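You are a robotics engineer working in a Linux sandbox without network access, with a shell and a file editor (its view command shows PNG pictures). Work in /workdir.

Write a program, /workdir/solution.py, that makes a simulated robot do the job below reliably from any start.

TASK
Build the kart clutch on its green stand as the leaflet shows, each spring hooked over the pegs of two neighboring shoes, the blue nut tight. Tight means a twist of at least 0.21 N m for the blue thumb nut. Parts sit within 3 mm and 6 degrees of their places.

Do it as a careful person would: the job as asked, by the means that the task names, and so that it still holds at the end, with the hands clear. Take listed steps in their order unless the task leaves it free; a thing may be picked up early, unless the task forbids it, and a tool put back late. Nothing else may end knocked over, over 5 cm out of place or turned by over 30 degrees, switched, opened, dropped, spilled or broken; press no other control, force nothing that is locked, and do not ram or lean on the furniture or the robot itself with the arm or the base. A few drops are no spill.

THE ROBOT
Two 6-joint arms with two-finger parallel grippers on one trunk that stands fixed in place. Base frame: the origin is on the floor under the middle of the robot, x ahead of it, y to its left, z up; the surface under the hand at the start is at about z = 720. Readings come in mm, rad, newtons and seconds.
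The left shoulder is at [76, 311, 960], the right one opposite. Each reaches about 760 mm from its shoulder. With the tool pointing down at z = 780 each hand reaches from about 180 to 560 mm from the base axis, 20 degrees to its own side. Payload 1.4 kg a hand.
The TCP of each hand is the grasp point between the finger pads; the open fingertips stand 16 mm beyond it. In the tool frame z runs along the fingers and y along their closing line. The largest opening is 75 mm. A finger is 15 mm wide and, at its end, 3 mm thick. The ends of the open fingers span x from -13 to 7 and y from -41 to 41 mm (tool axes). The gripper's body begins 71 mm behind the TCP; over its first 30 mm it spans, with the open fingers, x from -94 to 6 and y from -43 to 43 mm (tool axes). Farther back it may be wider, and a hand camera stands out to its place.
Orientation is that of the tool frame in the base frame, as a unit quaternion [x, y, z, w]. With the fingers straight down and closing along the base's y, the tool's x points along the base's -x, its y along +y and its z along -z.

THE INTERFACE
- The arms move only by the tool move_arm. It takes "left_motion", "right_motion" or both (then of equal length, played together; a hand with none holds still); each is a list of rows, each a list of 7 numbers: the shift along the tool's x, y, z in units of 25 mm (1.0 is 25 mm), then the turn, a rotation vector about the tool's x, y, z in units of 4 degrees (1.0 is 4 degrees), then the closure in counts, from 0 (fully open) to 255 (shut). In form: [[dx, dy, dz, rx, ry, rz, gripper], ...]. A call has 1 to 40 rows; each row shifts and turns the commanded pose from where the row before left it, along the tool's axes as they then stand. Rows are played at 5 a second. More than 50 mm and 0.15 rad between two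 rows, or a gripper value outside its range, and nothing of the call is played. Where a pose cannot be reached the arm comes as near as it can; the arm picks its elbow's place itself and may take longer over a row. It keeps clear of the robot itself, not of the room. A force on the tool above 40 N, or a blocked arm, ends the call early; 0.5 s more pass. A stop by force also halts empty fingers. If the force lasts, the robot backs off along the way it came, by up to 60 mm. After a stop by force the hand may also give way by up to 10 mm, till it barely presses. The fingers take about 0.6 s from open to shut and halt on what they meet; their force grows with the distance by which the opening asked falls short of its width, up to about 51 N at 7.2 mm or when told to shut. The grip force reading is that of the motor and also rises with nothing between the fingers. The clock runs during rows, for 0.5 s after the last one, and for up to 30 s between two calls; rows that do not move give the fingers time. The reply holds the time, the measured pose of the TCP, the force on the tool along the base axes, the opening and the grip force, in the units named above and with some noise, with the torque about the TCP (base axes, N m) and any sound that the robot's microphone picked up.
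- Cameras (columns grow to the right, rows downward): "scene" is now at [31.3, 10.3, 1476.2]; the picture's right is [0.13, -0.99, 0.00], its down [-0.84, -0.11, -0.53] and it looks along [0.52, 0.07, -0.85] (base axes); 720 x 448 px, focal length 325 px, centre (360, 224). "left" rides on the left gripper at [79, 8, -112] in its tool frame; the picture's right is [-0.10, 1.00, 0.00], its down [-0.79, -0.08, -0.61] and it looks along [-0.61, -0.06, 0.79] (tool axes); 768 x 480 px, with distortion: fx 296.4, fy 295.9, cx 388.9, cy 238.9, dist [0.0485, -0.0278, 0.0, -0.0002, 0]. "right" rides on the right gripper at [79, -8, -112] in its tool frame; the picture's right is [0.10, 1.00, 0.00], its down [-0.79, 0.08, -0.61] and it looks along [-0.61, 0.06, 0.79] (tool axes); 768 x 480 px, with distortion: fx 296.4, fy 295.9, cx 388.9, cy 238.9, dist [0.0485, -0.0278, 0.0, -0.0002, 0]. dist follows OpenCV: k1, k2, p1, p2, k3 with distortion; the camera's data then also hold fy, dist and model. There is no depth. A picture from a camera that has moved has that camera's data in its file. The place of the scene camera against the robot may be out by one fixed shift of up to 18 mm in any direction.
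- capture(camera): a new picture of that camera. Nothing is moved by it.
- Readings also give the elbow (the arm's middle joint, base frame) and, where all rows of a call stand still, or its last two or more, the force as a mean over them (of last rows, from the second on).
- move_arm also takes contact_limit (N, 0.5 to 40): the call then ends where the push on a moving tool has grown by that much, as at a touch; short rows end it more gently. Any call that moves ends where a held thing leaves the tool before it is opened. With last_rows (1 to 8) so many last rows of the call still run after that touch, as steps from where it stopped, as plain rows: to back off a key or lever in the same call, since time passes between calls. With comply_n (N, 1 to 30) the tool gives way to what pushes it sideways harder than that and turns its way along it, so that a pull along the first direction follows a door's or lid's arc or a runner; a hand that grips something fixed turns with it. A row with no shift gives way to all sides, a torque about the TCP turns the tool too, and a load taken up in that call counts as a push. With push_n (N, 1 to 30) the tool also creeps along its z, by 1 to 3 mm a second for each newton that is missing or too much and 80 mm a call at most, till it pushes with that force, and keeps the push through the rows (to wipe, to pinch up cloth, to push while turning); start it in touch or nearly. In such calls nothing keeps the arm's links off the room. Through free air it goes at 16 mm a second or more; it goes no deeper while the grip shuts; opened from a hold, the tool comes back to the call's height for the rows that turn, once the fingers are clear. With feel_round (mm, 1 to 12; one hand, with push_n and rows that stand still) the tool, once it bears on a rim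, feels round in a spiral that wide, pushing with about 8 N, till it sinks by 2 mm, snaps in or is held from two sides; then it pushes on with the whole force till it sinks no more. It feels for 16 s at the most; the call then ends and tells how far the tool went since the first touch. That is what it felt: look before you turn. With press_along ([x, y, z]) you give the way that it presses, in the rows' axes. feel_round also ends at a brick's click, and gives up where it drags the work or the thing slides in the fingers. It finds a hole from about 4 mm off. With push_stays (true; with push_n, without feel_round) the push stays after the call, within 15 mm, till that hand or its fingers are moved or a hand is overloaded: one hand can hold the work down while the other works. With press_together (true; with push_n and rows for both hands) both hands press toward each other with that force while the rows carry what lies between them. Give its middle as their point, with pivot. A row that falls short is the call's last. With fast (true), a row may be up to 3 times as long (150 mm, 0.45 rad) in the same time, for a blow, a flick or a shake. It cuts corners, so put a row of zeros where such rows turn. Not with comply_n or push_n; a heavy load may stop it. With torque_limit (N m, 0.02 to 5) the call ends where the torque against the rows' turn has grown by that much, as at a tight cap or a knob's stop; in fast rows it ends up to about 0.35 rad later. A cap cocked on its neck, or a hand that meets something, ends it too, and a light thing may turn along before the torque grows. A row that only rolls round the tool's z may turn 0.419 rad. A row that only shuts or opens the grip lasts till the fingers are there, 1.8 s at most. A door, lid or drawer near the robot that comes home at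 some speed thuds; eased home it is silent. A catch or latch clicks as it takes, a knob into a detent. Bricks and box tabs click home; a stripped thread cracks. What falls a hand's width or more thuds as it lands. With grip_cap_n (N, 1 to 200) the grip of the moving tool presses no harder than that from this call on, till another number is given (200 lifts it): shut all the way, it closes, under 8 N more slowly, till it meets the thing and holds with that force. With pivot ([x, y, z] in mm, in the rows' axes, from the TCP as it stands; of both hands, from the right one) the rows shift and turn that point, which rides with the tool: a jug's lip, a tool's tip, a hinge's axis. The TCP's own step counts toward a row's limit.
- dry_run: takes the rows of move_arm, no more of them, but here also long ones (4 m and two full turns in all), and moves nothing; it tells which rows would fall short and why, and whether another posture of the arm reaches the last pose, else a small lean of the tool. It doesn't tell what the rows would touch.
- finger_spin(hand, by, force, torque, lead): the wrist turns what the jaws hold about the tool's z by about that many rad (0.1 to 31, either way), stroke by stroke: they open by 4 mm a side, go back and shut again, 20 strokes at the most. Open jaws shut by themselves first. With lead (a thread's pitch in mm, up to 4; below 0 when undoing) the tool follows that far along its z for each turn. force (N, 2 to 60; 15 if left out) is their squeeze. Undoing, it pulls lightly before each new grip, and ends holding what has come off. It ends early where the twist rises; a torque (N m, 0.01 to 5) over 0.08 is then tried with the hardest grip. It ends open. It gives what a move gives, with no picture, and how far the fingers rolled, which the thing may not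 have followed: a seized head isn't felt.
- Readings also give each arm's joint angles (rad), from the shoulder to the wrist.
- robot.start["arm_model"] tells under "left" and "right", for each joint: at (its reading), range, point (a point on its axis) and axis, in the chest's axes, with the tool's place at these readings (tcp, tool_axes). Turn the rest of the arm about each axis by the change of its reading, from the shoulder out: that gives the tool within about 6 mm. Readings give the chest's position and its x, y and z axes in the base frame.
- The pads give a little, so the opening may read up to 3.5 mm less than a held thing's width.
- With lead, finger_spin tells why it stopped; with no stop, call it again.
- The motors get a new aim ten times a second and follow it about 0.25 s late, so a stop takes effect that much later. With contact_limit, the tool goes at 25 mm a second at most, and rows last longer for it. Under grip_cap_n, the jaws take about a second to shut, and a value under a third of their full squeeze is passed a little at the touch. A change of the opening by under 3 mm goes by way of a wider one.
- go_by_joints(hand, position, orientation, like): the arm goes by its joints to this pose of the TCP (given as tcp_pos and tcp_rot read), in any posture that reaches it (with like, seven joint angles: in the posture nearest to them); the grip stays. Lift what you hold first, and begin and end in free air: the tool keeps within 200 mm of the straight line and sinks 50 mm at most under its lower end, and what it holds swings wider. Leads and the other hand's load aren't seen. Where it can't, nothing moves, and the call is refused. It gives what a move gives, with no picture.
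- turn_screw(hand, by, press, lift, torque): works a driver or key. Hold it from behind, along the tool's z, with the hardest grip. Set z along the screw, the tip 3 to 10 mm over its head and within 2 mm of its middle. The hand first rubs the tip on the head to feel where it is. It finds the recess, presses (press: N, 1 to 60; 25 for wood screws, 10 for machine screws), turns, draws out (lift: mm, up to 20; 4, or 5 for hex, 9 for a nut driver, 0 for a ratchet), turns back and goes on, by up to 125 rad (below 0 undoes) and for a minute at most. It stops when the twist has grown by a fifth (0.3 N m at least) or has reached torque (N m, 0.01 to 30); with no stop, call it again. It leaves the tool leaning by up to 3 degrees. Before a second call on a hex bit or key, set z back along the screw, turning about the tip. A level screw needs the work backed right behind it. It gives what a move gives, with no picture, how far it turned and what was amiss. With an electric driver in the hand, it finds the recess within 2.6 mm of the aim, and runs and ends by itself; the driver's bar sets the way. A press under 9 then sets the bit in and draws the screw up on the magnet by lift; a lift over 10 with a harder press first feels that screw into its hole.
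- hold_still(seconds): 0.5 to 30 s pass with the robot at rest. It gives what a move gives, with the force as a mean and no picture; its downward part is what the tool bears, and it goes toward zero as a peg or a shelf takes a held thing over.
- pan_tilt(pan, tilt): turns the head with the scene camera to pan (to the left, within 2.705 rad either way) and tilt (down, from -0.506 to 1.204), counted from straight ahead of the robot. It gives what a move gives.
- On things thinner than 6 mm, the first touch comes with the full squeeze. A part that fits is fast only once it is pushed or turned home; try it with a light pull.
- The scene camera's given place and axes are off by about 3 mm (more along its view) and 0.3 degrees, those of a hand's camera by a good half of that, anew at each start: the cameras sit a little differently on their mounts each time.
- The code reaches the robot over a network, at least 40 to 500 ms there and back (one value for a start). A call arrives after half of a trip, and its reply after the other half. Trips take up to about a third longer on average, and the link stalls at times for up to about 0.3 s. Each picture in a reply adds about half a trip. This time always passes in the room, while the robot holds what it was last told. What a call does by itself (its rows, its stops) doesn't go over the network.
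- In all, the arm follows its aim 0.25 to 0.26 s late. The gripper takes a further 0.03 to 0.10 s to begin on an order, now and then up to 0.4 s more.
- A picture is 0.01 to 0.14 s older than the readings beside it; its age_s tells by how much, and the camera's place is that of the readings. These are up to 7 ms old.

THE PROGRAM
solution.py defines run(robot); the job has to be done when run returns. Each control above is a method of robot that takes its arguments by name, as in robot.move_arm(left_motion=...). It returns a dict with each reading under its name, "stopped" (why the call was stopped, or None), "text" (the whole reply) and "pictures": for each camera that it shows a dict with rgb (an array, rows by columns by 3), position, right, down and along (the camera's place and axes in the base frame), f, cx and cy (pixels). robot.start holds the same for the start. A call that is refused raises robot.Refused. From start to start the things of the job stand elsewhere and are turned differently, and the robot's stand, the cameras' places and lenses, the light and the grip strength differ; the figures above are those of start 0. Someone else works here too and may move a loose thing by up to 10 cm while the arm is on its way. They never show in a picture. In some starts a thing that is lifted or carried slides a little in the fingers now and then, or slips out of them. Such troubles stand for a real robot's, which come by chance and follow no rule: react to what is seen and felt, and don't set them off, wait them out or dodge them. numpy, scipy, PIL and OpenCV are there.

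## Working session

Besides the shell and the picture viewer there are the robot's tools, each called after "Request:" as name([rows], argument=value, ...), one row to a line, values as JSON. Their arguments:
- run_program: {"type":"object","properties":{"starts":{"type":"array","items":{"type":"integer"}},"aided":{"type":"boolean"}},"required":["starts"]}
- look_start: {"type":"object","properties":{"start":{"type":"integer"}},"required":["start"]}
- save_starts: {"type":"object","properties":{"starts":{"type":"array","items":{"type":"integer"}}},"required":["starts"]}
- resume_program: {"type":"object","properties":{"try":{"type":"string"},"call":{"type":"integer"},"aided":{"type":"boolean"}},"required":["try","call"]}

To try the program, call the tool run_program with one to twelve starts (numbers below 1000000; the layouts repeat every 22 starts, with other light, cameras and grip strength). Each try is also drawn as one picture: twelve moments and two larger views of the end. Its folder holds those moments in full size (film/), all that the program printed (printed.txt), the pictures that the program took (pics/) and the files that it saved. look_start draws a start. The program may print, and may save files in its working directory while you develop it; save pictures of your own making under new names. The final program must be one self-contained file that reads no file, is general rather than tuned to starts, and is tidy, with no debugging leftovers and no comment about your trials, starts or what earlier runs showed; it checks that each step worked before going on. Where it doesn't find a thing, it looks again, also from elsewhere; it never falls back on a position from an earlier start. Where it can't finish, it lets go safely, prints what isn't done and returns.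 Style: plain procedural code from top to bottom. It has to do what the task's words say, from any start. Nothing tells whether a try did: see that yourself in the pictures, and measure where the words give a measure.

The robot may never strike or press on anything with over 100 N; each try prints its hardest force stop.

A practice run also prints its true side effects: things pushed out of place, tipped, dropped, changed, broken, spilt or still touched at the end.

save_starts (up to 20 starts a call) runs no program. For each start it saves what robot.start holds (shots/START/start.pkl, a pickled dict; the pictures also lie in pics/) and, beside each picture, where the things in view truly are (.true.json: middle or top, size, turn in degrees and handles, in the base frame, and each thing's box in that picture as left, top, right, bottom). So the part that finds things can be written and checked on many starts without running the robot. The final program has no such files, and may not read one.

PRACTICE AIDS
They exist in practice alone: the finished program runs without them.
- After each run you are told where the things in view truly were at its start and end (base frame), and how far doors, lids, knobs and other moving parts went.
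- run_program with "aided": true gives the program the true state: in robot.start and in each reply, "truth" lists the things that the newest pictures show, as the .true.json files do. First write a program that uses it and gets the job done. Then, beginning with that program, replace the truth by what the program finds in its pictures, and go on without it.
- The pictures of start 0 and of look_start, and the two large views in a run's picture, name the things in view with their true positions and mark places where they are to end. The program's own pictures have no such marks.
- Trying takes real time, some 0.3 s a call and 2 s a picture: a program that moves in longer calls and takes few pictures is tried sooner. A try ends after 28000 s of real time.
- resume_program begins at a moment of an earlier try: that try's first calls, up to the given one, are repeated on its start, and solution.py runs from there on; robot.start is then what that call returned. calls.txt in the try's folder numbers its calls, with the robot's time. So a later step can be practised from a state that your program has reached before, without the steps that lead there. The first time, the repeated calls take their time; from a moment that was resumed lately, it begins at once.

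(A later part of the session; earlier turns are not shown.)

```bash
cd /workdir && wc -l src/*.py && cat mk.sh && cat src/kin.py src/cal.py
```

```text
   284 src/act.py
   203 src/cal.py
    64 src/dbg.py
    22 src/e1.py
    20 src/e2.py
    14 src/e3.py
    30 src/e4.py
    21 src/e5.py
    59 src/e6.py
    88 src/find.py
    32 src/hand.py
    96 src/job.py
   125 src/kin.py
   129 src/know.py
   202 src/mot.py
   204 src/plan.py
   165 src/see.py
    94 src/shape.py
    40 src/x1.py
    32 src/x2.py
    45 src/x3.py
    57 src/x4.py
    33 src/x_common.py
  2059 total
#!/usr/bin/env python3
# mk.sh [final] [stop=kind] [resume=run:call] [extra=file]
import sys,pickle,py_compile
opt=dict((a.split('=')+[''])[:2] for a in sys.argv[1:])
parts=[open(f'/workdir/src/{n}.py').read().strip('\n') for n in 'kin cal shape hand see find mot know plan act job'.split() if __import__('os').path.exists(f'/workdir/src/{n}.py')]
if 'extra' in opt: parts.append(open(f"/workdir/src/{opt['extra']}.py").read())
s='\n\n\n'.join(parts)+'\n'
if 'final' in opt:
    out=[]
    for l in s.split('\n'):
        if l.endswith('#D'): continue
        out.append(l[4:-len('  #U')] if l.endswith('  #U') else l)
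    s='\n'.join(out)
else:
    s+='\n\n'+open('/workdir/src/dbg.py').read()+f"STOP_AT={opt.get('stop')!r}\n"
    if 'resume' in opt:
        r,c=opt['resume'].split(':');cks=pickle.load(open(f'/workdir/runs/{r}/dev.pkl','rb'))[0]
        s+='RESUME=%r\n'%[k for k in cks if pickle.loads(k)[0]==int(c)]
open('/workdir/solution.py','w').write(s);py_compile.compile('/workdir/solution.py',doraise=True)
import itertools
import math
from types import SimpleNamespace

import numpy as np
import cv2
from scipy.spatial import ConvexHull
from scipy.spatial.distance import cdist
from scipy.spatial.transform import Rotation

SIDE = {"left": 1.0, "right": -1.0}
LIMITS = np.array([[-2.583, 3.019], [-1.535, 2.059], [0.035, 3.054], [-1.535, 1.535], [0.035, 3.106], [-2.059, 2.059]])
UP = np.array([0.0, 0.0, 1.0])


def unit(v):
    v = np.asarray(v, float)
    return v / np.linalg.norm(v)


def rot(v):
    return cv2.Rodrigues(np.asarray(v, float))[0]


def rotvec(R):
    return Rotation.from_matrix(R).as_rotvec()


def pose(R=None, p=(0, 0, 0)):
    T = np.eye(4)
    if R is not None:
        T[:3, :3] = R
    T[:3, 3] = p
    return T


def inv(T):
    return np.linalg.inv(T)


def apply(T, pts):
    return np.asarray(pts, float) @ T[:3, :3].T + T[:3, 3]


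def shifted(T, by):
    return pose(T[:3, :3], T[:3, 3] + by)


def heading(v):
    return math.atan2(v[1], v[0])


def wrap(a):
    return (a + math.pi) % (2 * math.pi) - math.pi


def geometry(hand):
    s = SIDE[hand]
    points = np.array([[60, 300 * s, 960], [80, 300 * s, 960], [80, 300 * s, 1224], [20, 300 * s, 1469], [20, 300 * s, 1543], [20, 300 * s, 1543]], float)
    axes = np.array([[0, 0, -s], [0, 1, 0], [0, 1, 0], [0, 1, 0], [-s, 0, 0], [0, 1, 0]], float)
    tool = pose(np.array([[1, 0, 0], [0, 0, s], [0, -s, 0]], float).T, [64, 133.7 * s, 1543])
    return points, axes, tool


def chain(hand, q):
    points, axes, tool = geometry(hand)
    T = np.eye(4)
    P, A = [], []
    for p, a, angle in zip(points, axes, q):
        P.append(apply(T, p))
        A.append(T[:3, :3] @ a)
        R = rot(a * angle)
        T = T @ pose(R, p - R @ p)
    return T @ tool, np.array(P), np.array(A)


def fk(hand, q):
    return chain(hand, q)[0]


def ik(hand, T):
    """Joint angles (elbow up) for a tool pose, or None."""
    s = SIDE[hand]
    w = T[:3, 3] - 44 * T[:3, 0] - 166.3 * T[:3, 2] - [60, 300 * s, 960]
    az = math.atan2(w[1], w[0])
    R = rot([0, 0, -az]) @ T[:3, :3]
    z = R[:, 2]
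    q5 = math.acos(np.clip(-s * z[1], -1, 1))
    pitch = math.atan2(z[0], z[2]) % (2 * math.pi)
    r = math.hypot(w[0], w[1]) - 20 - 74 * math.sin(pitch)
    h = w[2] - 74 * math.cos(pitch)
    fore, bend = math.hypot(60, 245), math.atan2(60, 245)
    c = (r * r + h * h - 264 ** 2 - fore ** 2) / (2 * 264 * fore)
    if abs(c) > 1:
        return None
    e = math.acos(c)
    q2 = math.atan2(r, h) - math.atan2(fore * math.sin(e), 264 + fore * math.cos(e))
    q3 = e + bend
    x = rot([s * q5, 0, 0]) @ rot([0, -pitch, 0]) @ R[:, 0]
    return np.array([-s * az, q2, q3, wrap(pitch - q2 - q3), q5, math.atan2(-x[2], x[0])])


def margin(q):
    if q is None:
        return -1.0
    return min(np.min(q - LIMITS[:, 0]), np.min(LIMITS[:, 1] - q), q[2] - 0.42, q[1] + 0.47)


def tool_axes(azimuth, tilt=0.0, roll=0.0):
    """Fingers down, leaning by tilt toward azimuth, camera at the back, then rolled about the fingers."""
    return rot([0, 0, azimuth]) @ rot([0, -tilt, 0]) @ np.diag([-1.0, 1.0, -1.0]) @ rot([0, 0, roll])


def joints(reply, hand):
    return np.delete(np.array(reply[hand + "_joint angles"], float), 2)


def read_pose(reply, hand):
    return pose(Rotation.from_quat(reply[hand + "_tcp_rot"]).as_matrix(), reply[hand + "_tcp_pos"])


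def camera_pose(pic):
    R = np.array([pic["right"], pic["down"], pic["along"]], float).T
    u, _, vt = np.linalg.svd(R)
    return pose(u @ vt, pic["position"])
TABLE = 720.0
W = SimpleNamespace()

# Per arm: joint offsets, arm mount (shift, tilt), camera mount, sag under load, backlash, wrist play.
MODEL_MEAN = np.r_[np.zeros(6), 0, 0, 0, 0, -0.01, np.zeros(6), 9e-4, 4e-4, 3e-3, 3e-3, 2.3e-3, 9e-4, 5e-4, 9e-4, 1.2e-3, 1.3e-3, 3e-3, 2e-3, 2e-3]
MODEL_SIGMA = np.r_[.04, .03, .03, .04, .05, .08, 3, 3, 3, .008, .015, 0.4, 0.4, 0.5, .003, .003, .003, 4e-4, 6e-4, 2e-3, 3e-3, np.full(6, 6e-4), np.full(3, 1.2e-3)]
NM = len(MODEL_MEAN)
JOINT_SCATTER = np.array([1.4, 0.8, 0.8, 1.2, 1.5, 1.5]) * 1e-3


def skew(v):
    v = np.asarray(v, float)
    out = np.zeros(v.shape[:-1] + (3, 3))
    out[..., 2, 1], out[..., 0, 2], out[..., 1, 0] = v[..., 0], v[..., 1], v[..., 2]
    return out - np.swapaxes(out, -1, -2)


def gravity_torque(hand, q):
    T, P, A = chain(hand, q)
    masses = [(1, (P[1] + P[2]) / 2, 1.4), (2, (P[2] + P[3]) / 2, 1.0), (3, (P[3] + P[4]) / 2, 0.5), (5, T[:3, 3] - 110 * T[:3, 2] - 40 * T[:3, 0], 1.0)]
    torque = np.zeros(6)
    for last, c, m in masses:
        arm = c - P[:last + 1]
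        torque[:last + 1] += 9.81e-3 * m * (arm[:, 0] * A[:last + 1, 1] - arm[:, 1] * A[:last + 1, 0])
    return torque


def joint_terms(hand, q, slack):
    """How the model's parameters add to the motor angles."""
    g = gravity_torque(hand, q)
    B = np.zeros((6, NM))
    B[:, :6] = np.eye(6)
    B[1:5, 17:21] = np.diag(g[1:5])
    B[:, 21:27] = -np.diag(slack)
    B[3:, 27:] = np.diag(np.tanh(g[3:] / 0.15))
    return B


def arm_mount(hand):
    m = W.model[hand]
    root = np.array([60, 300 * SIDE[hand], 960])
    R = rot([m[9], m[10], 0])
    return pose(R, root + m[6:9] - R @ root)


def camera_mount(hand):
    m = W.model[hand]
    return W.mount[hand] @ pose(rot(m[14:17]), m[11:14])


def true_tool(hand, q, slack=np.zeros(6)):
    return arm_mount(hand) @ fk(hand, q + joint_terms(hand, q, slack) @ W.model[hand])


def motor_angles(hand, T):
    link = ik(hand, inv(arm_mount(hand)) @ T)
    return None if link is None else link - joint_terms(hand, link - W.model[hand][:6], np.zeros(6)) @ W.model[hand]


def model_camera(shot):
    """The camera's pose by the arm model, with its derivatives by the parameters and by the joints."""
    hand = shot.hand
    B = joint_terms(hand, shot.q, shot.slack)
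    T, P, A = chain(hand, shot.q + B @ W.model[hand] + shot.scatter)
    M = arm_mount(hand)
    C = M @ T @ camera_mount(hand)
    P, A = apply(M, P), A @ M[:3, :3].T
    J = np.vstack([np.cross(A, C[:3, 3] - P).T, A.T])
    D = J @ B
    D[:3, 6:9] = np.eye(3)
    D[:3, 9:11] = -skew(C[:3, 3] - P[0])[:, :2]
    D[3:5, 9:11] = np.eye(2)
    D[:3, 11:14] = D[3:, 14:17] = C[:3, :3]
    return C, D, J


def lens(pic):
    return np.array([[pic["f"], 0, pic["cx"]], [0, pic.get("fy", pic["f"]), pic["cy"]], [0, 0, 1.0]]), np.array(pic.get("dist", np.zeros(5)), float)


def pixels(shot, x):
    """Pixels of points given in the camera's frame."""
    u = x[..., :2] / np.maximum(x[..., 2:], 1e-3)
    r2 = np.minimum((u ** 2).sum(-1, keepdims=True), 2.6)
    u = u * (1 + shot.dist[0] * r2 + shot.dist[1] * r2 ** 2)
    return u * shot.K[[0, 1], [0, 1]] + shot.K[:2, 2]


def project(shot, pts):
    return pixels(shot, apply(inv(shot.C), pts))


def rays(shot, uv):
    d = (np.asarray(uv, float) - shot.K[:2, 2]) / shot.K[[0, 1], [0, 1]]
    u = d
    for _ in range(5):
        r2 = np.minimum((u ** 2).sum(-1, keepdims=True), 2.6)
        u = d / (1 + shot.dist[0] * r2 + shot.dist[1] * r2 ** 2)
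    return np.concatenate([u, np.ones_like(u[..., :1])], -1)


def on_plane(C, d, z):
    w = d @ C[:3, :3].T
    return C[:3, 3] + w * (z - C[2, 3]) / np.minimum(w[..., 2:], -1e-6)


def sample(image, uv):
    flat = uv.reshape(-1, 2).astype(np.float32)
    n = len(flat)
    grid = np.resize(flat, (-(-n // 1000) * 1000, 2)).reshape(-1, 1000, 2)
    out = cv2.remap(image, grid, None, cv2.INTER_LINEAR, borderMode=cv2.BORDER_REPLICATE)
    return out.reshape((-1,) + image.shape[2:])[:n].reshape(uv.shape[:-1] + image.shape[2:])


def grain_features(shot):
    """SIFT features of the bench's grain, found in a top-down copy of the picture."""
    xs, ys = np.meshgrid(np.arange(190.0, 720), np.arange(-600.0, 660))
    x = apply(inv(shot.C), np.stack([xs, ys, np.full(xs.shape, TABLE)], -1))
    uv = pixels(shot, x)
    ok = (np.linalg.norm(x[..., :2], axis=-1) < 1.55 * x[..., 2]) & (np.linalg.norm(x, axis=-1) < 540)
    ok &= (uv > 3).all(-1) & (uv < [764, 476]).all(-1) & ~((uv[..., 1] > 182) & (abs(uv[..., 0] - 389) < 255))
    if ok.sum() < 5000:
        return None
    left, top, w, h = cv2.boundingRect(ok.astype(np.uint8))
    uv, ok = uv[top:top + h, left:left + w], ok[top:top + h, left:left + w]
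    rgb = np.log(sample(shot.rgb.astype(np.float32), uv) + 5)
    soft = cv2.GaussianBlur(rgb, (0, 0), 1.5)
    wood = abs(soft[..., 0] - soft[..., 2] - np.median((soft[..., 0] - soft[..., 2])[ok])) < 0.17
    wood &= soft[..., 1] > np.median(soft[..., 1][ok]) - 0.45
    mask = cv2.erode((ok & wood).astype(np.uint8), np.ones((9, 9), np.uint8))
    grey = rgb.mean(-1)
    detail = cv2.GaussianBlur(grey, (0, 0), 0.8) - cv2.GaussianBlur(grey, (0, 0), 5)
    points, codes = cv2.SIFT_create(1500, contrastThreshold=0.015).detectAndCompute(np.clip(detail * 1000 + 128, 0, 255).astype(np.uint8), mask)
    if len(points) < 20:
        return None
    xy = np.array([k.pt for k in points]) + [190 + left, -600 + top]
    return xy, codes, rays(shot, project(shot, np.c_[xy, np.full(len(xy), TABLE)]))


def grain_matches(shots):
    features = [grain_features(s) for s in shots]
    matches = []
    for i, j in itertools.combinations(range(len(shots)), 2):
        if features[i] is None or features[j] is None:
            continue
        (xa, ca, ra), (xb, cb, rb) = features[i], features[j]
        gap = (ca ** 2).sum(1)[:, None] + (cb ** 2).sum(1) - 2 * ca @ cb.T
        gap[cdist(xa, xb) > 80] = 1e9
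        best = gap.argmin(1)
        two = np.partition(gap, 1, axis=1)
        a = np.flatnonzero((two[:, 0] < 0.6 * two[:, 1]) & (two[:, 1] < 1e8))
        if len(a) < 14:
            continue
        H, inliers = cv2.findHomography(xa[a], xb[best[a]], cv2.RANSAC, 1.2)
        if H is not None and inliers.sum() >= 14:
            a = a[inliers.ravel() > 0]
            matches.append((i, j, ra[a], rb[best[a]]))
    return matches


def table_points(C, d):
    """Where rays meet the bench, how that changes with the camera's pose, and a pixel's size there."""
    X = on_plane(C, d, TABLE)
    w = X - C[:3, 3]
    slide = np.eye(3)[:2] - (w[:, :2] / w[:, 2:])[:, :, None] * UP
    return X[:, :2], np.concatenate([slide, -slide @ skew(w)], 2), (w ** 2).sum(1) / (C[2, 3] - TABLE) / 296


def calibrate(shots):
    """Fits both arm models so that all pictures agree on the bench's grain. Tells how many pictures took part."""
    matches = grain_matches(shots)
    n = len(shots)
    x = mean = np.r_[W.model["left"], W.model["right"], np.zeros(6 * n)]
    weight = np.r_[MODEL_SIGMA, MODEL_SIGMA, np.tile(JOINT_SCATTER, n)] ** -2.0
    for step in range(22):
        A = np.zeros((6 * n, len(x)))
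        for i, s in enumerate(shots):
            s.C, D, J = model_camera(s)
            first = 0 if s.hand == "left" else NM
            A[6 * i:6 * i + 6, first:first + NM] = D
            A[6 * i:6 * i + 6, 2 * NM + 6 * i:2 * NM + 6 * i + 6] = J
        H, g = np.zeros((6 * n, 6 * n)), np.zeros(6 * n)
        agree = np.zeros(n)
        for i, j, a, b in matches:
            Xa, Ja, sa = table_points(shots[i].C, a)
            Xb, Jb, sb = table_points(shots[j].C, b)
            size = np.hypot(sa, sb) / 1.4
            r = (Xa - Xb) / size[:, None]
            miss = np.linalg.norm(r, axis=1)
            w = min(1, 40 / len(a)) / 0.4 ** 2 / (1 + (miss / max(0.6, 30 * 0.65 ** step)) ** 2) ** 2
            J = np.concatenate([Ja, -Jb], 2) / size[:, None, None]
            at = np.r_[6 * i:6 * i + 6, 6 * j:6 * j + 6]
            H[np.ix_(at, at)] += np.einsum("n,nak,nal->kl", w, J, J)
            g[at] += np.einsum("n,nak,na->k", w, J, r)
            agree[[i, j]] += (miss < 0.8).sum()
        info = A.T @ H @ A + np.diag(weight)
        x = x - np.linalg.solve(info, A.T @ g + weight * (x - mean))
        W.model = {"left": x[:NM], "right": x[NM:2 * NM]}
        for i, s in enumerate(shots):
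            s.scatter = x[2 * NM + 6 * i:2 * NM + 6 * i + 6]
    cov = np.linalg.inv(info)
    W.model_cov = {"left": cov[:NM, :NM], "right": cov[NM:2 * NM, NM:2 * NM]}
    return {hand: sum(s.hand == hand and a > 25 for s, a in zip(shots, agree)) for hand in SIDE}
```

```bash
cd /workdir && cat src/shape.py src/hand.py src/see.py
```

```text
def arc(radius, at=(0, 0), span=180):
    a = np.radians(np.linspace(-span, span, max(14, round(radius * span / 40)), endpoint=span < 180))
    return radius * np.c_[np.cos(a), np.sin(a)] + at


def oblong(length, width, at=(0, 0)):
    return np.array([[1, -1], [1, 1], [-1, 1], [-1, -1]]) * [length / 2, width / 2] + at


def dee(radius, flat):
    """A circle with a flat toward +x."""
    return -arc(radius, span=180 - math.degrees(math.acos(flat / radius)))


def cog(tip, root, teeth):
    a = (np.repeat(np.arange(teeth), 4) + np.tile([-0.36, -0.07, 0.07, 0.36], teeth)) * 2 * math.pi / teeth
    return np.c_[np.cos(a), np.sin(a)] * np.tile([root, tip, tip, root], teeth)[:, None]


def prism(outline, low, high, hole=False, rounded=False, frame=None):
    return SimpleNamespace(outline=outline[::-1] if hole else outline, low=low, high=high, hole=hole, rounded=rounded, frame=frame)


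def prism_edges(p):
    """Points on a prism's edges: place, direction, the normals of the two faces, and whether it shows only as an outline."""
    rows = []
    step = np.roll(p.outline, -1, 0) - p.outline
    along = np.c_[step / np.linalg.norm(step, axis=1)[:, None], np.zeros(len(step))]
    out = np.cross(along, UP)
    height = p.high - p.low
    for i, corner in enumerate(p.outline):
        n = max(1, round(np.linalg.norm(step[i]) / 1.5))
        for k in range(n):
            xy = corner + step[i] * (k + 0.5) / n
            rows.append([*xy, p.high, *along[i], *out[i], *UP, p.rounded])
            rows.append([*xy, p.low, *along[i], *out[i], *-UP, p.rounded])
        n = round(height / 2)
        for k in range(n if n > 1 else 0):
            rows.append([*corner, p.low + height * (k + 0.5) / n, *UP, *out[i - 1], *out[i], out[i] @ out[i - 1] > 0.8])
    rows = np.array(rows)
    if p.frame is not None:
        rows[:, :12] = (rows[:, :12].reshape(-1, 3) @ p.frame[:3, :3].T).reshape(-1, 12)
        rows[:, :3] += p.frame[:3, 3]
    return rows


def solid(*prisms):
    """A part made of prisms: its edges and a map of its heights, at four cells to the millimetre."""
    edges = [prism_edges(p) for p in prisms]
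    rows = np.vstack(edges)
    half = math.ceil(abs(rows[:, :2]).max()) + 2
    relief = np.zeros((8 * half, 8 * half), np.float32)
    for p in prisms:
        if p.frame is None:
            cv2.fillPoly(relief, [np.round((p.outline + half) * 64).astype(np.int32)], p.low if p.hole else p.high, shift=4)
    j, i = np.nonzero(relief[::16, ::16])
    cloud = np.vstack([rows[rows[:, 2] > 0, :3], np.c_[4 * i - half, 4 * j - half, relief[16 * j, 16 * i]]])
    cloud = cloud[np.unique(np.round(cloud / 2.5), axis=0, return_index=True)[1]]
    cloud = cloud[np.argsort(-cloud[:, 2], kind="stable")]
    tops = cloud[np.unique(np.round(cloud[:, :2] / 12), axis=0, return_index=True)[1]]
    return SimpleNamespace(cloud=cloud, tops=tops, points=rows[:, :3], along=rows[:, 3:6], faces=rows[:, 6:12].reshape(-1, 2, 3), smooth=rows[:, 12] > 0, relief=relief, half=half,
                           height=rows[:, 2].max(), radius=np.linalg.norm(rows[:, :2], axis=1).max(), prisms=prisms, owner=np.repeat(np.arange(len(edges)), [len(e) for e in edges]))


def ring(outer, inner, high):
    return prism(arc(outer), 0, high), prism(arc(inner), 0, high, hole=True)


def turn(angle, p=(0, 0, 0)):
    return pose(rot(UP * angle), p)


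LUG = 35.5
PEG = np.array([4.65, 13.85])
POCKET = np.array([-8.0, 12.3])
EYE = 18.75
QUARTERS = [k * math.pi / 2 for k in range(4)]
SHAPES = {
    "stand": solid(prism(oblong(130.1, 130.1), 0, 10), prism(arc(19.85), 10, 28), prism(dee(9.3, 7.4), 28, 93.8), prism(arc(4.5), 93.8, 108.5)),
    "board": solid(prism(oblong(124, 196), 0, 4), prism(oblong(28, 196, (-48, 0)), 4, 16), prism(oblong(13, 196), 4, 11.3), prism(oblong(15, 60, (48, 0)), 4, 12)),
    "spacer": solid(*ring(14.8, 10.2, 8)),
    "plate": solid(prism(arc(48), 0, 4.8), prism(arc(13.6), 4.8, 17.6), prism(dee(9.7, 7.9), 0, 17.6, hole=True),
                   *[prism(oblong(8.8, 4.6, (LUG, 0)) @ rot(UP * a)[:2, :2].T, 4.8, 18) for a in QUARTERS]),
    "shoe": solid(prism(np.vstack([arc(48.1, (-LUG, 0), 41.1), arc(22.5, (-LUG, 0), 41.1)[::-1]]), 0, 16), prism(oblong(10.7, 6.7), 0, 16, hole=True),
                  prism(arc(4.85, POCKET), 0, 16, hole=True), prism(arc(1.35, PEG), 16, 23.5), prism(arc(1.35, PEG * [1, -1]), 16, 23.5)),
    "weight": solid(prism(arc(4.4), 0, 25)),
    "spring": solid(prism(arc(3.55), -11.8, 11.8, frame=pose(rot([0, math.pi / 2, 0]), [0, 0, 3.7])),
                    *[prism(arc(r, (x, 0)), 3.5, 3.9, hole=r < 3) for x in (-EYE, EYE) for r in (4, 2.5)]),
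    "bush": solid(*ring(12.35, 9.7, 40)),
    "guard": solid(prism(arc(46), 0, 1.3), prism(arc(16.3), 1.3, 10.3), prism(arc(13.2), 0, 10.3, hole=True)),
    "drum": solid(prism(arc(53), 0, 35), prism(cog(21, 15.5, 12), 43, 50), prism(arc(13.5), 0, 50, hole=True)),
    "washer": solid(*ring(14.7, 5.5, 2.8)),
    "nut": solid(prism(arc(9), 0, 4), prism(arc(15.9), 4, 15.7), prism(arc(5.1), 0, 15.7, hole=True)),
}
def slab(*levels):
    """Corners of a convex piece, from rectangles given as (z, x0, x1, y0, y1)."""
    return np.array([[x, y, z] for z, x0, x1, y0, y1 in levels for x in (x0, x1) for y in (y0, y1)], float)


TIP = np.array([0.0, 0.0, 16.0])
FINGER = [slab((16, -6.5, 6.5, 0, 3), (-16, -35, 7.5, 0, 8)), slab((-16, -35, 7.5, 0, 8), (-42, -60, 8, 0, 21), (-53, -86, 8, 0, 26), (-70, -92, 8, 0, 26))]
FINGER_OUTLINE = np.array([[-31.1, 0, -20], [-21.1, 0, -3], [-5.5, 0, 16], [6, 0, 16], [6, 2.75, 16], [7.5, 4.15, 1], [7.5, 6.6, -13], [7.5, 13.75, -30]]) + [0, 37.9, 0]
BODY = [slab((-61, -92, 8, -40, 40), (-101, -94, 8, -43, 43)), slab((-100, -80, -8, -36, 36), (-200, -80, -8, -36, 36)), slab((-108, 0, 86, -21, 21), (-136, 0, 86, -21, 21))]
FACES = [np.unique(ConvexHull(piece).equations.round(6), axis=0) for piece in FINGER + BODY]


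def gripper_corners(opening):
    fingers = [(piece + [0, opening / 2, 0]) * [1, side, 1] for side in (1, -1) for piece in FINGER]
    return fingers + BODY


def clearance(T, opening, cloud):
    """About how far the gripper at a pose stays from the bench and from a cloud of points."""
    gap = apply(T, np.vstack(gripper_corners(opening)))[:, 2].min() - TABLE
    p = apply(inv(T), cloud)
    p[:, 1] = abs(p[:, 1])
    for k, faces in enumerate(FACES):
        offsets = faces[:, 3] - (faces[:, 1] * opening / 2 if k < len(FINGER) else 0)
        gap = (p @ faces[:, :3].T + offsets).max(1).min(initial=gap)
    return gap


def above_base(T):
    """How far the gripper at a pose stays above the plate that the arms stand on."""
    p = apply(T, np.vstack(BODY))
    return p[(p[:, 0] < 190) & (abs(p[:, 1]) < 420), 2].min(initial=2000) - 905
STRIDES = np.linspace(0, 1, 48) ** 1.5


def thing(kind, T):
    return SimpleNamespace(kind=kind, shape=SHAPES[kind], T=T, sure=False, oriented=False, flats=np.zeros(4))


def hidden(points, eye, things):
    """Which points have one of the things between them and the eye."""
    blocked = np.zeros(len(points), bool)
    ways = (eye - points) / np.linalg.norm(eye - points, axis=1)[:, None]
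    for other in things:
        shape, to_part = other.shape, inv(other.T)
        if not (np.linalg.norm(np.cross(ways, other.T[:3, 3] - eye), axis=1) < shape.radius + shape.height).any():
            continue
        p, d = apply(to_part, points), ways @ other.T[:3, :3] + 1e-9
        ends = (np.array([[-shape.half, -shape.half, 0], [shape.half, shape.half, shape.height]])[:, None] - p) / d
        near, far = np.maximum(ends.min(0).max(1), 0.6), ends.max(0).min(1)
        at = np.flatnonzero((far > near) & ~blocked)
        t = near[at, None] + (far - near)[at, None] * STRIDES
        x = p[at, None] + t[..., None] * d[at, None]
        cell = np.clip(np.round((x[..., :2] + shape.half) * 4).astype(int), 0, 8 * shape.half - 1)
        blocked[at] = ((x[..., 2] > 0) & (x[..., 2] < shape.relief[cell[..., 1], cell[..., 0]])).any(1)
    return blocked


def free_view(shot):
    """Where the picture is not covered by the hand's own gripper."""
    mask = np.zeros(shot.rgb.shape[:2], np.uint8)
    mask[3:-3, 3:-3] = 1
    if shot.hand in SIDE:
        to_camera = inv(camera_mount(shot.hand))
        for piece in gripper_corners(shot.opening)[:-2]:
            uv = pixels(shot, apply(to_camera, piece))
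            cv2.fillConvexPoly(mask, cv2.convexHull(np.round(uv).astype(np.int32)), 0)
    return cv2.erode(mask, np.ones((7, 7), np.uint8))


def prepare(shot):
    rgb = shot.rgb.astype(np.float32)
    shot.soft = cv2.GaussianBlur(np.sqrt(rgb / np.median(rgb[:200]) + 0.05), (0, 0), 0.7)
    shot.free = free_view(shot)
    return shot


def suited(shot, kind):
    """The picture as it shows a kind of part best: springs by their redness alone."""
    if kind != "spring":
        return shot
    red = (shot.soft[..., 0] - shot.soft[..., 1]) / (shot.soft[..., 0] + shot.soft[..., 1])
    return SimpleNamespace(**{**vars(shot), "soft": np.dstack([red, red]) * 1.5})


def visible_edges(shot, group, others=()):
    """Places and directions of those edge points of a group of things that the picture should show."""
    eye = shot.C[:3, 3]
    found = []
    for part in group:
        shape = part.shape
        facing = np.einsum("nfk,nk->nf", shape.faces, apply(inv(part.T), eye) - shape.points) > 0
        at = np.flatnonzero(np.where(shape.smooth, facing[:, 0] != facing[:, 1], facing.any(1)))
        points = apply(part.T, shape.points[at])
        uv = np.round(project(shot, points)).astype(int)
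        ok = shot.free[np.clip(uv[:, 1], 0, shot.free.shape[0] - 1), np.clip(uv[:, 0], 0, shot.free.shape[1] - 1)] > 0
        at = at[ok]
        lifted = shape.points[at] + 0.4 * shape.faces[at, 0] + 0.4 * shape.faces[at, 1] * [1, 1, 0] + 0.2 * UP
        at = at[~hidden(apply(part.T, lifted), eye, list(group) + list(others))]
        found.append(np.c_[apply(part.T, shape.points[at]), shape.along[at] @ part.T[:3, :3].T, at])
    found = np.vstack(found)
    return found[:, :3], found[:, 3:6], found[:, 6].astype(int)


def edge_offsets(shot, points, along, spread):
    """For each edge point: how far across it the picture has an edge, how clear that is, and the way across."""
    uv = project(shot, points)
    run = project(shot, points + along) - uv
    run /= np.linalg.norm(run, axis=1)[:, None] + 1e-9
    across = run[:, ::-1] * [1, -1]
    steps = np.arange(-2.5 * spread - 1, 2.5 * spread + 1.01, 0.5)
    line = uv[:, None] + steps[:, None] * across[:, None]
    profile = sum(sample(shot.soft, line + k * run[:, None]) for k in (-1, 0, 1)) / 3
    slope = np.linalg.norm(profile[:, 2:] - profile[:, :-2], axis=-1)
    a, b, c = slope[:, :-2], slope[:, 1:-1], slope[:, 2:]
    offset = steps[2:-2] + 0.25 * (c - a) / np.maximum(2 * b - a - c, 1e-9)
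    clear = np.where((b >= a) & (b > c), b ** 2 / (b ** 2 + 0.03 ** 2), 0)
    best = np.argmax(clear * np.sqrt(b) * np.exp(-0.5 * (steps[2:-2] / spread) ** 2), axis=1)[:, None]
    clear = np.take_along_axis(clear, best, 1)[:, 0]
    return np.where(clear > 0, np.take_along_axis(offset, best, 1)[:, 0], 0), clear, across


def align(shot, edges, frame, sigma, spread, move=np.eye(4)):
    """Finds the rigid motion that lays edge points onto the picture's edges. sigma: how far they may shift and turn in the frame.
    move: the motion to begin with. Returns the motion and the share of the points that agree."""
    first = inv(frame) @ move @ frame
    x = np.r_[first[:3, 3], rotvec(first[:3, :3])]
    prior = np.asarray(sigma, float) ** -2
    for step in range(12):
        if step % 4 == 0:
            points, along = edges(move)
        if len(points) < 12:
            return move, 0.0
        now = apply(move, points)
        reach = max(0.8, spread * 0.78 ** step)
        offset, clear, across = edge_offsets(shot, now, along @ move[:3, :3].T, reach)
        uv = project(shot, now)
        slope = np.stack([((project(shot, now + 0.1 * axis) - uv) * across).sum(1) * 10 for axis in frame[:3, :3].T], 1)
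        J = np.c_[slope, np.cross(apply(inv(frame), now) - x[:3], slope)]
        w = clear / (1 + (offset / reach) ** 2) ** 2 * min(1, 100 / len(points)) / 0.5 ** 2
        x = x + np.linalg.solve(J.T @ (J * w[:, None]) + np.diag(prior), J.T @ (w * offset) - prior * x)
        move = frame @ pose(rot(x[3:]), x[:3]) @ inv(frame)
    return move, float(np.mean(clear * np.exp(-0.5 * (offset / 0.9) ** 2)))


def fit(shot, group, frame, sigma, others=(), spread=3.0, start=np.eye(4)):
    """Aligns a rigid group of things with the picture."""
    def edges(move):
        points, along, _ = visible_edges(shot, [thing(part.kind, move @ part.T) for part in group], others)
        return apply(inv(move), points), along @ move[:3, :3]

    return align(suited(shot, group[0].kind), edges, frame, sigma, spread, start)


def measure_mount(shots):
    """How a hand's camera sits on its mount, from where the open fingers show in its pictures."""
    hand = shots[0].hand
    view = prepare(SimpleNamespace(**{**vars(shots[0]), "rgb": np.median([s.rgb for s in shots], 0), "C": W.mount[hand]}))
    points = np.vstack([a + (b - a) * np.linspace(0.2, 0.8, 6)[:, None] for a, b in zip(FINGER_OUTLINE, FINGER_OUTLINE[1:])])
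    along = np.repeat([unit(d) for d in np.diff(FINGER_OUTLINE, axis=0)], 6, 0)
    both = [np.vstack([v, v * [1, -1, 1]]) for v in (points, along)]
    move, agree = align(view, lambda move: both, W.mount[hand], [1.6, 1.6, 2.5, 0.003, 0.003, 0.003], 7.0)
    error = inv(W.mount[hand]) @ inv(move) @ W.mount[hand]
    say("mount", hand, error[:3, 3], agree)  #D
    if agree > 0.5:
        W.model[hand][11:17] = np.r_[error[:3, 3], rotvec(error[:3, :3])]


def search(shot, part, radius, poses, others=()):
    """Tries each of the poses at all level shifts within a radius. Returns the best."""
    centre = apply(part.T, [0, 0, 0.6 * part.shape.height])
    cell = max(0.6, np.linalg.norm(centre - shot.C[:3, 3]) / shot.K[0, 0] * 1.2)
    r = math.ceil(radius / cell)
    n = r + math.ceil((part.shape.radius + 1.5 * part.shape.height) / cell)
    xs, ys = np.meshgrid(np.arange(-n, n + 1) * cell, np.arange(-n, n + 1) * cell)
    uv = project(shot, centre + np.stack([xs, ys, 0 * xs], -1))
    flat, free = sample(suited(shot, part.kind).soft, uv), sample(shot.free, uv)
    gx, gy = cv2.Sobel(flat, -1, 1, 0) / 8, cv2.Sobel(flat, -1, 0, 1) / 8
    maps = []
    for a in np.arange(12) * math.pi / 12:
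        across = ((gy * math.cos(a) - gx * math.sin(a)) ** 2).sum(-1)
        lengthwise = ((gx * math.cos(a) + gy * math.sin(a)) ** 2).sum(-1)
        strength = (across - lengthwise) / (across + 4 * lengthwise + 0.03 ** 2)
        maps.append(cv2.GaussianBlur(np.where(free > 0, np.maximum(strength, 0), 0.2).astype(np.float32), (0, 0), 0.7))
    best = (-1.0, part.T)
    for T in poses:
        points, along, _ = visible_edges(shot, [thing(part.kind, T)], others)
        keep = slice(None, None, max(1, len(points) // 150))
        a, b = (on_plane(shot.C, apply(inv(shot.C), p[keep]), centre[2])[:, :2] for p in (points, points + along))
        bins = np.round(np.arctan2(*(b - a).T[::-1]) * 12 / math.pi).astype(int) % 12
        total = np.zeros((2 * r + 1, 2 * r + 1), np.float32)
        for k, (i, j) in zip(bins, np.clip(np.round((a - centre[:2]) / cell).astype(int) + n - r, 0, 2 * (n - r))):
            total += maps[k][j:j + 2 * r + 1, i:i + 2 * r + 1]
        _, score, _, at = cv2.minMaxLoc(total / (len(a) + 15))
        if score > best[0]:
            best = (score, pose(None, np.r_[(np.array(at) - r) * cell, 0]) @ T)
    return best[1]
```

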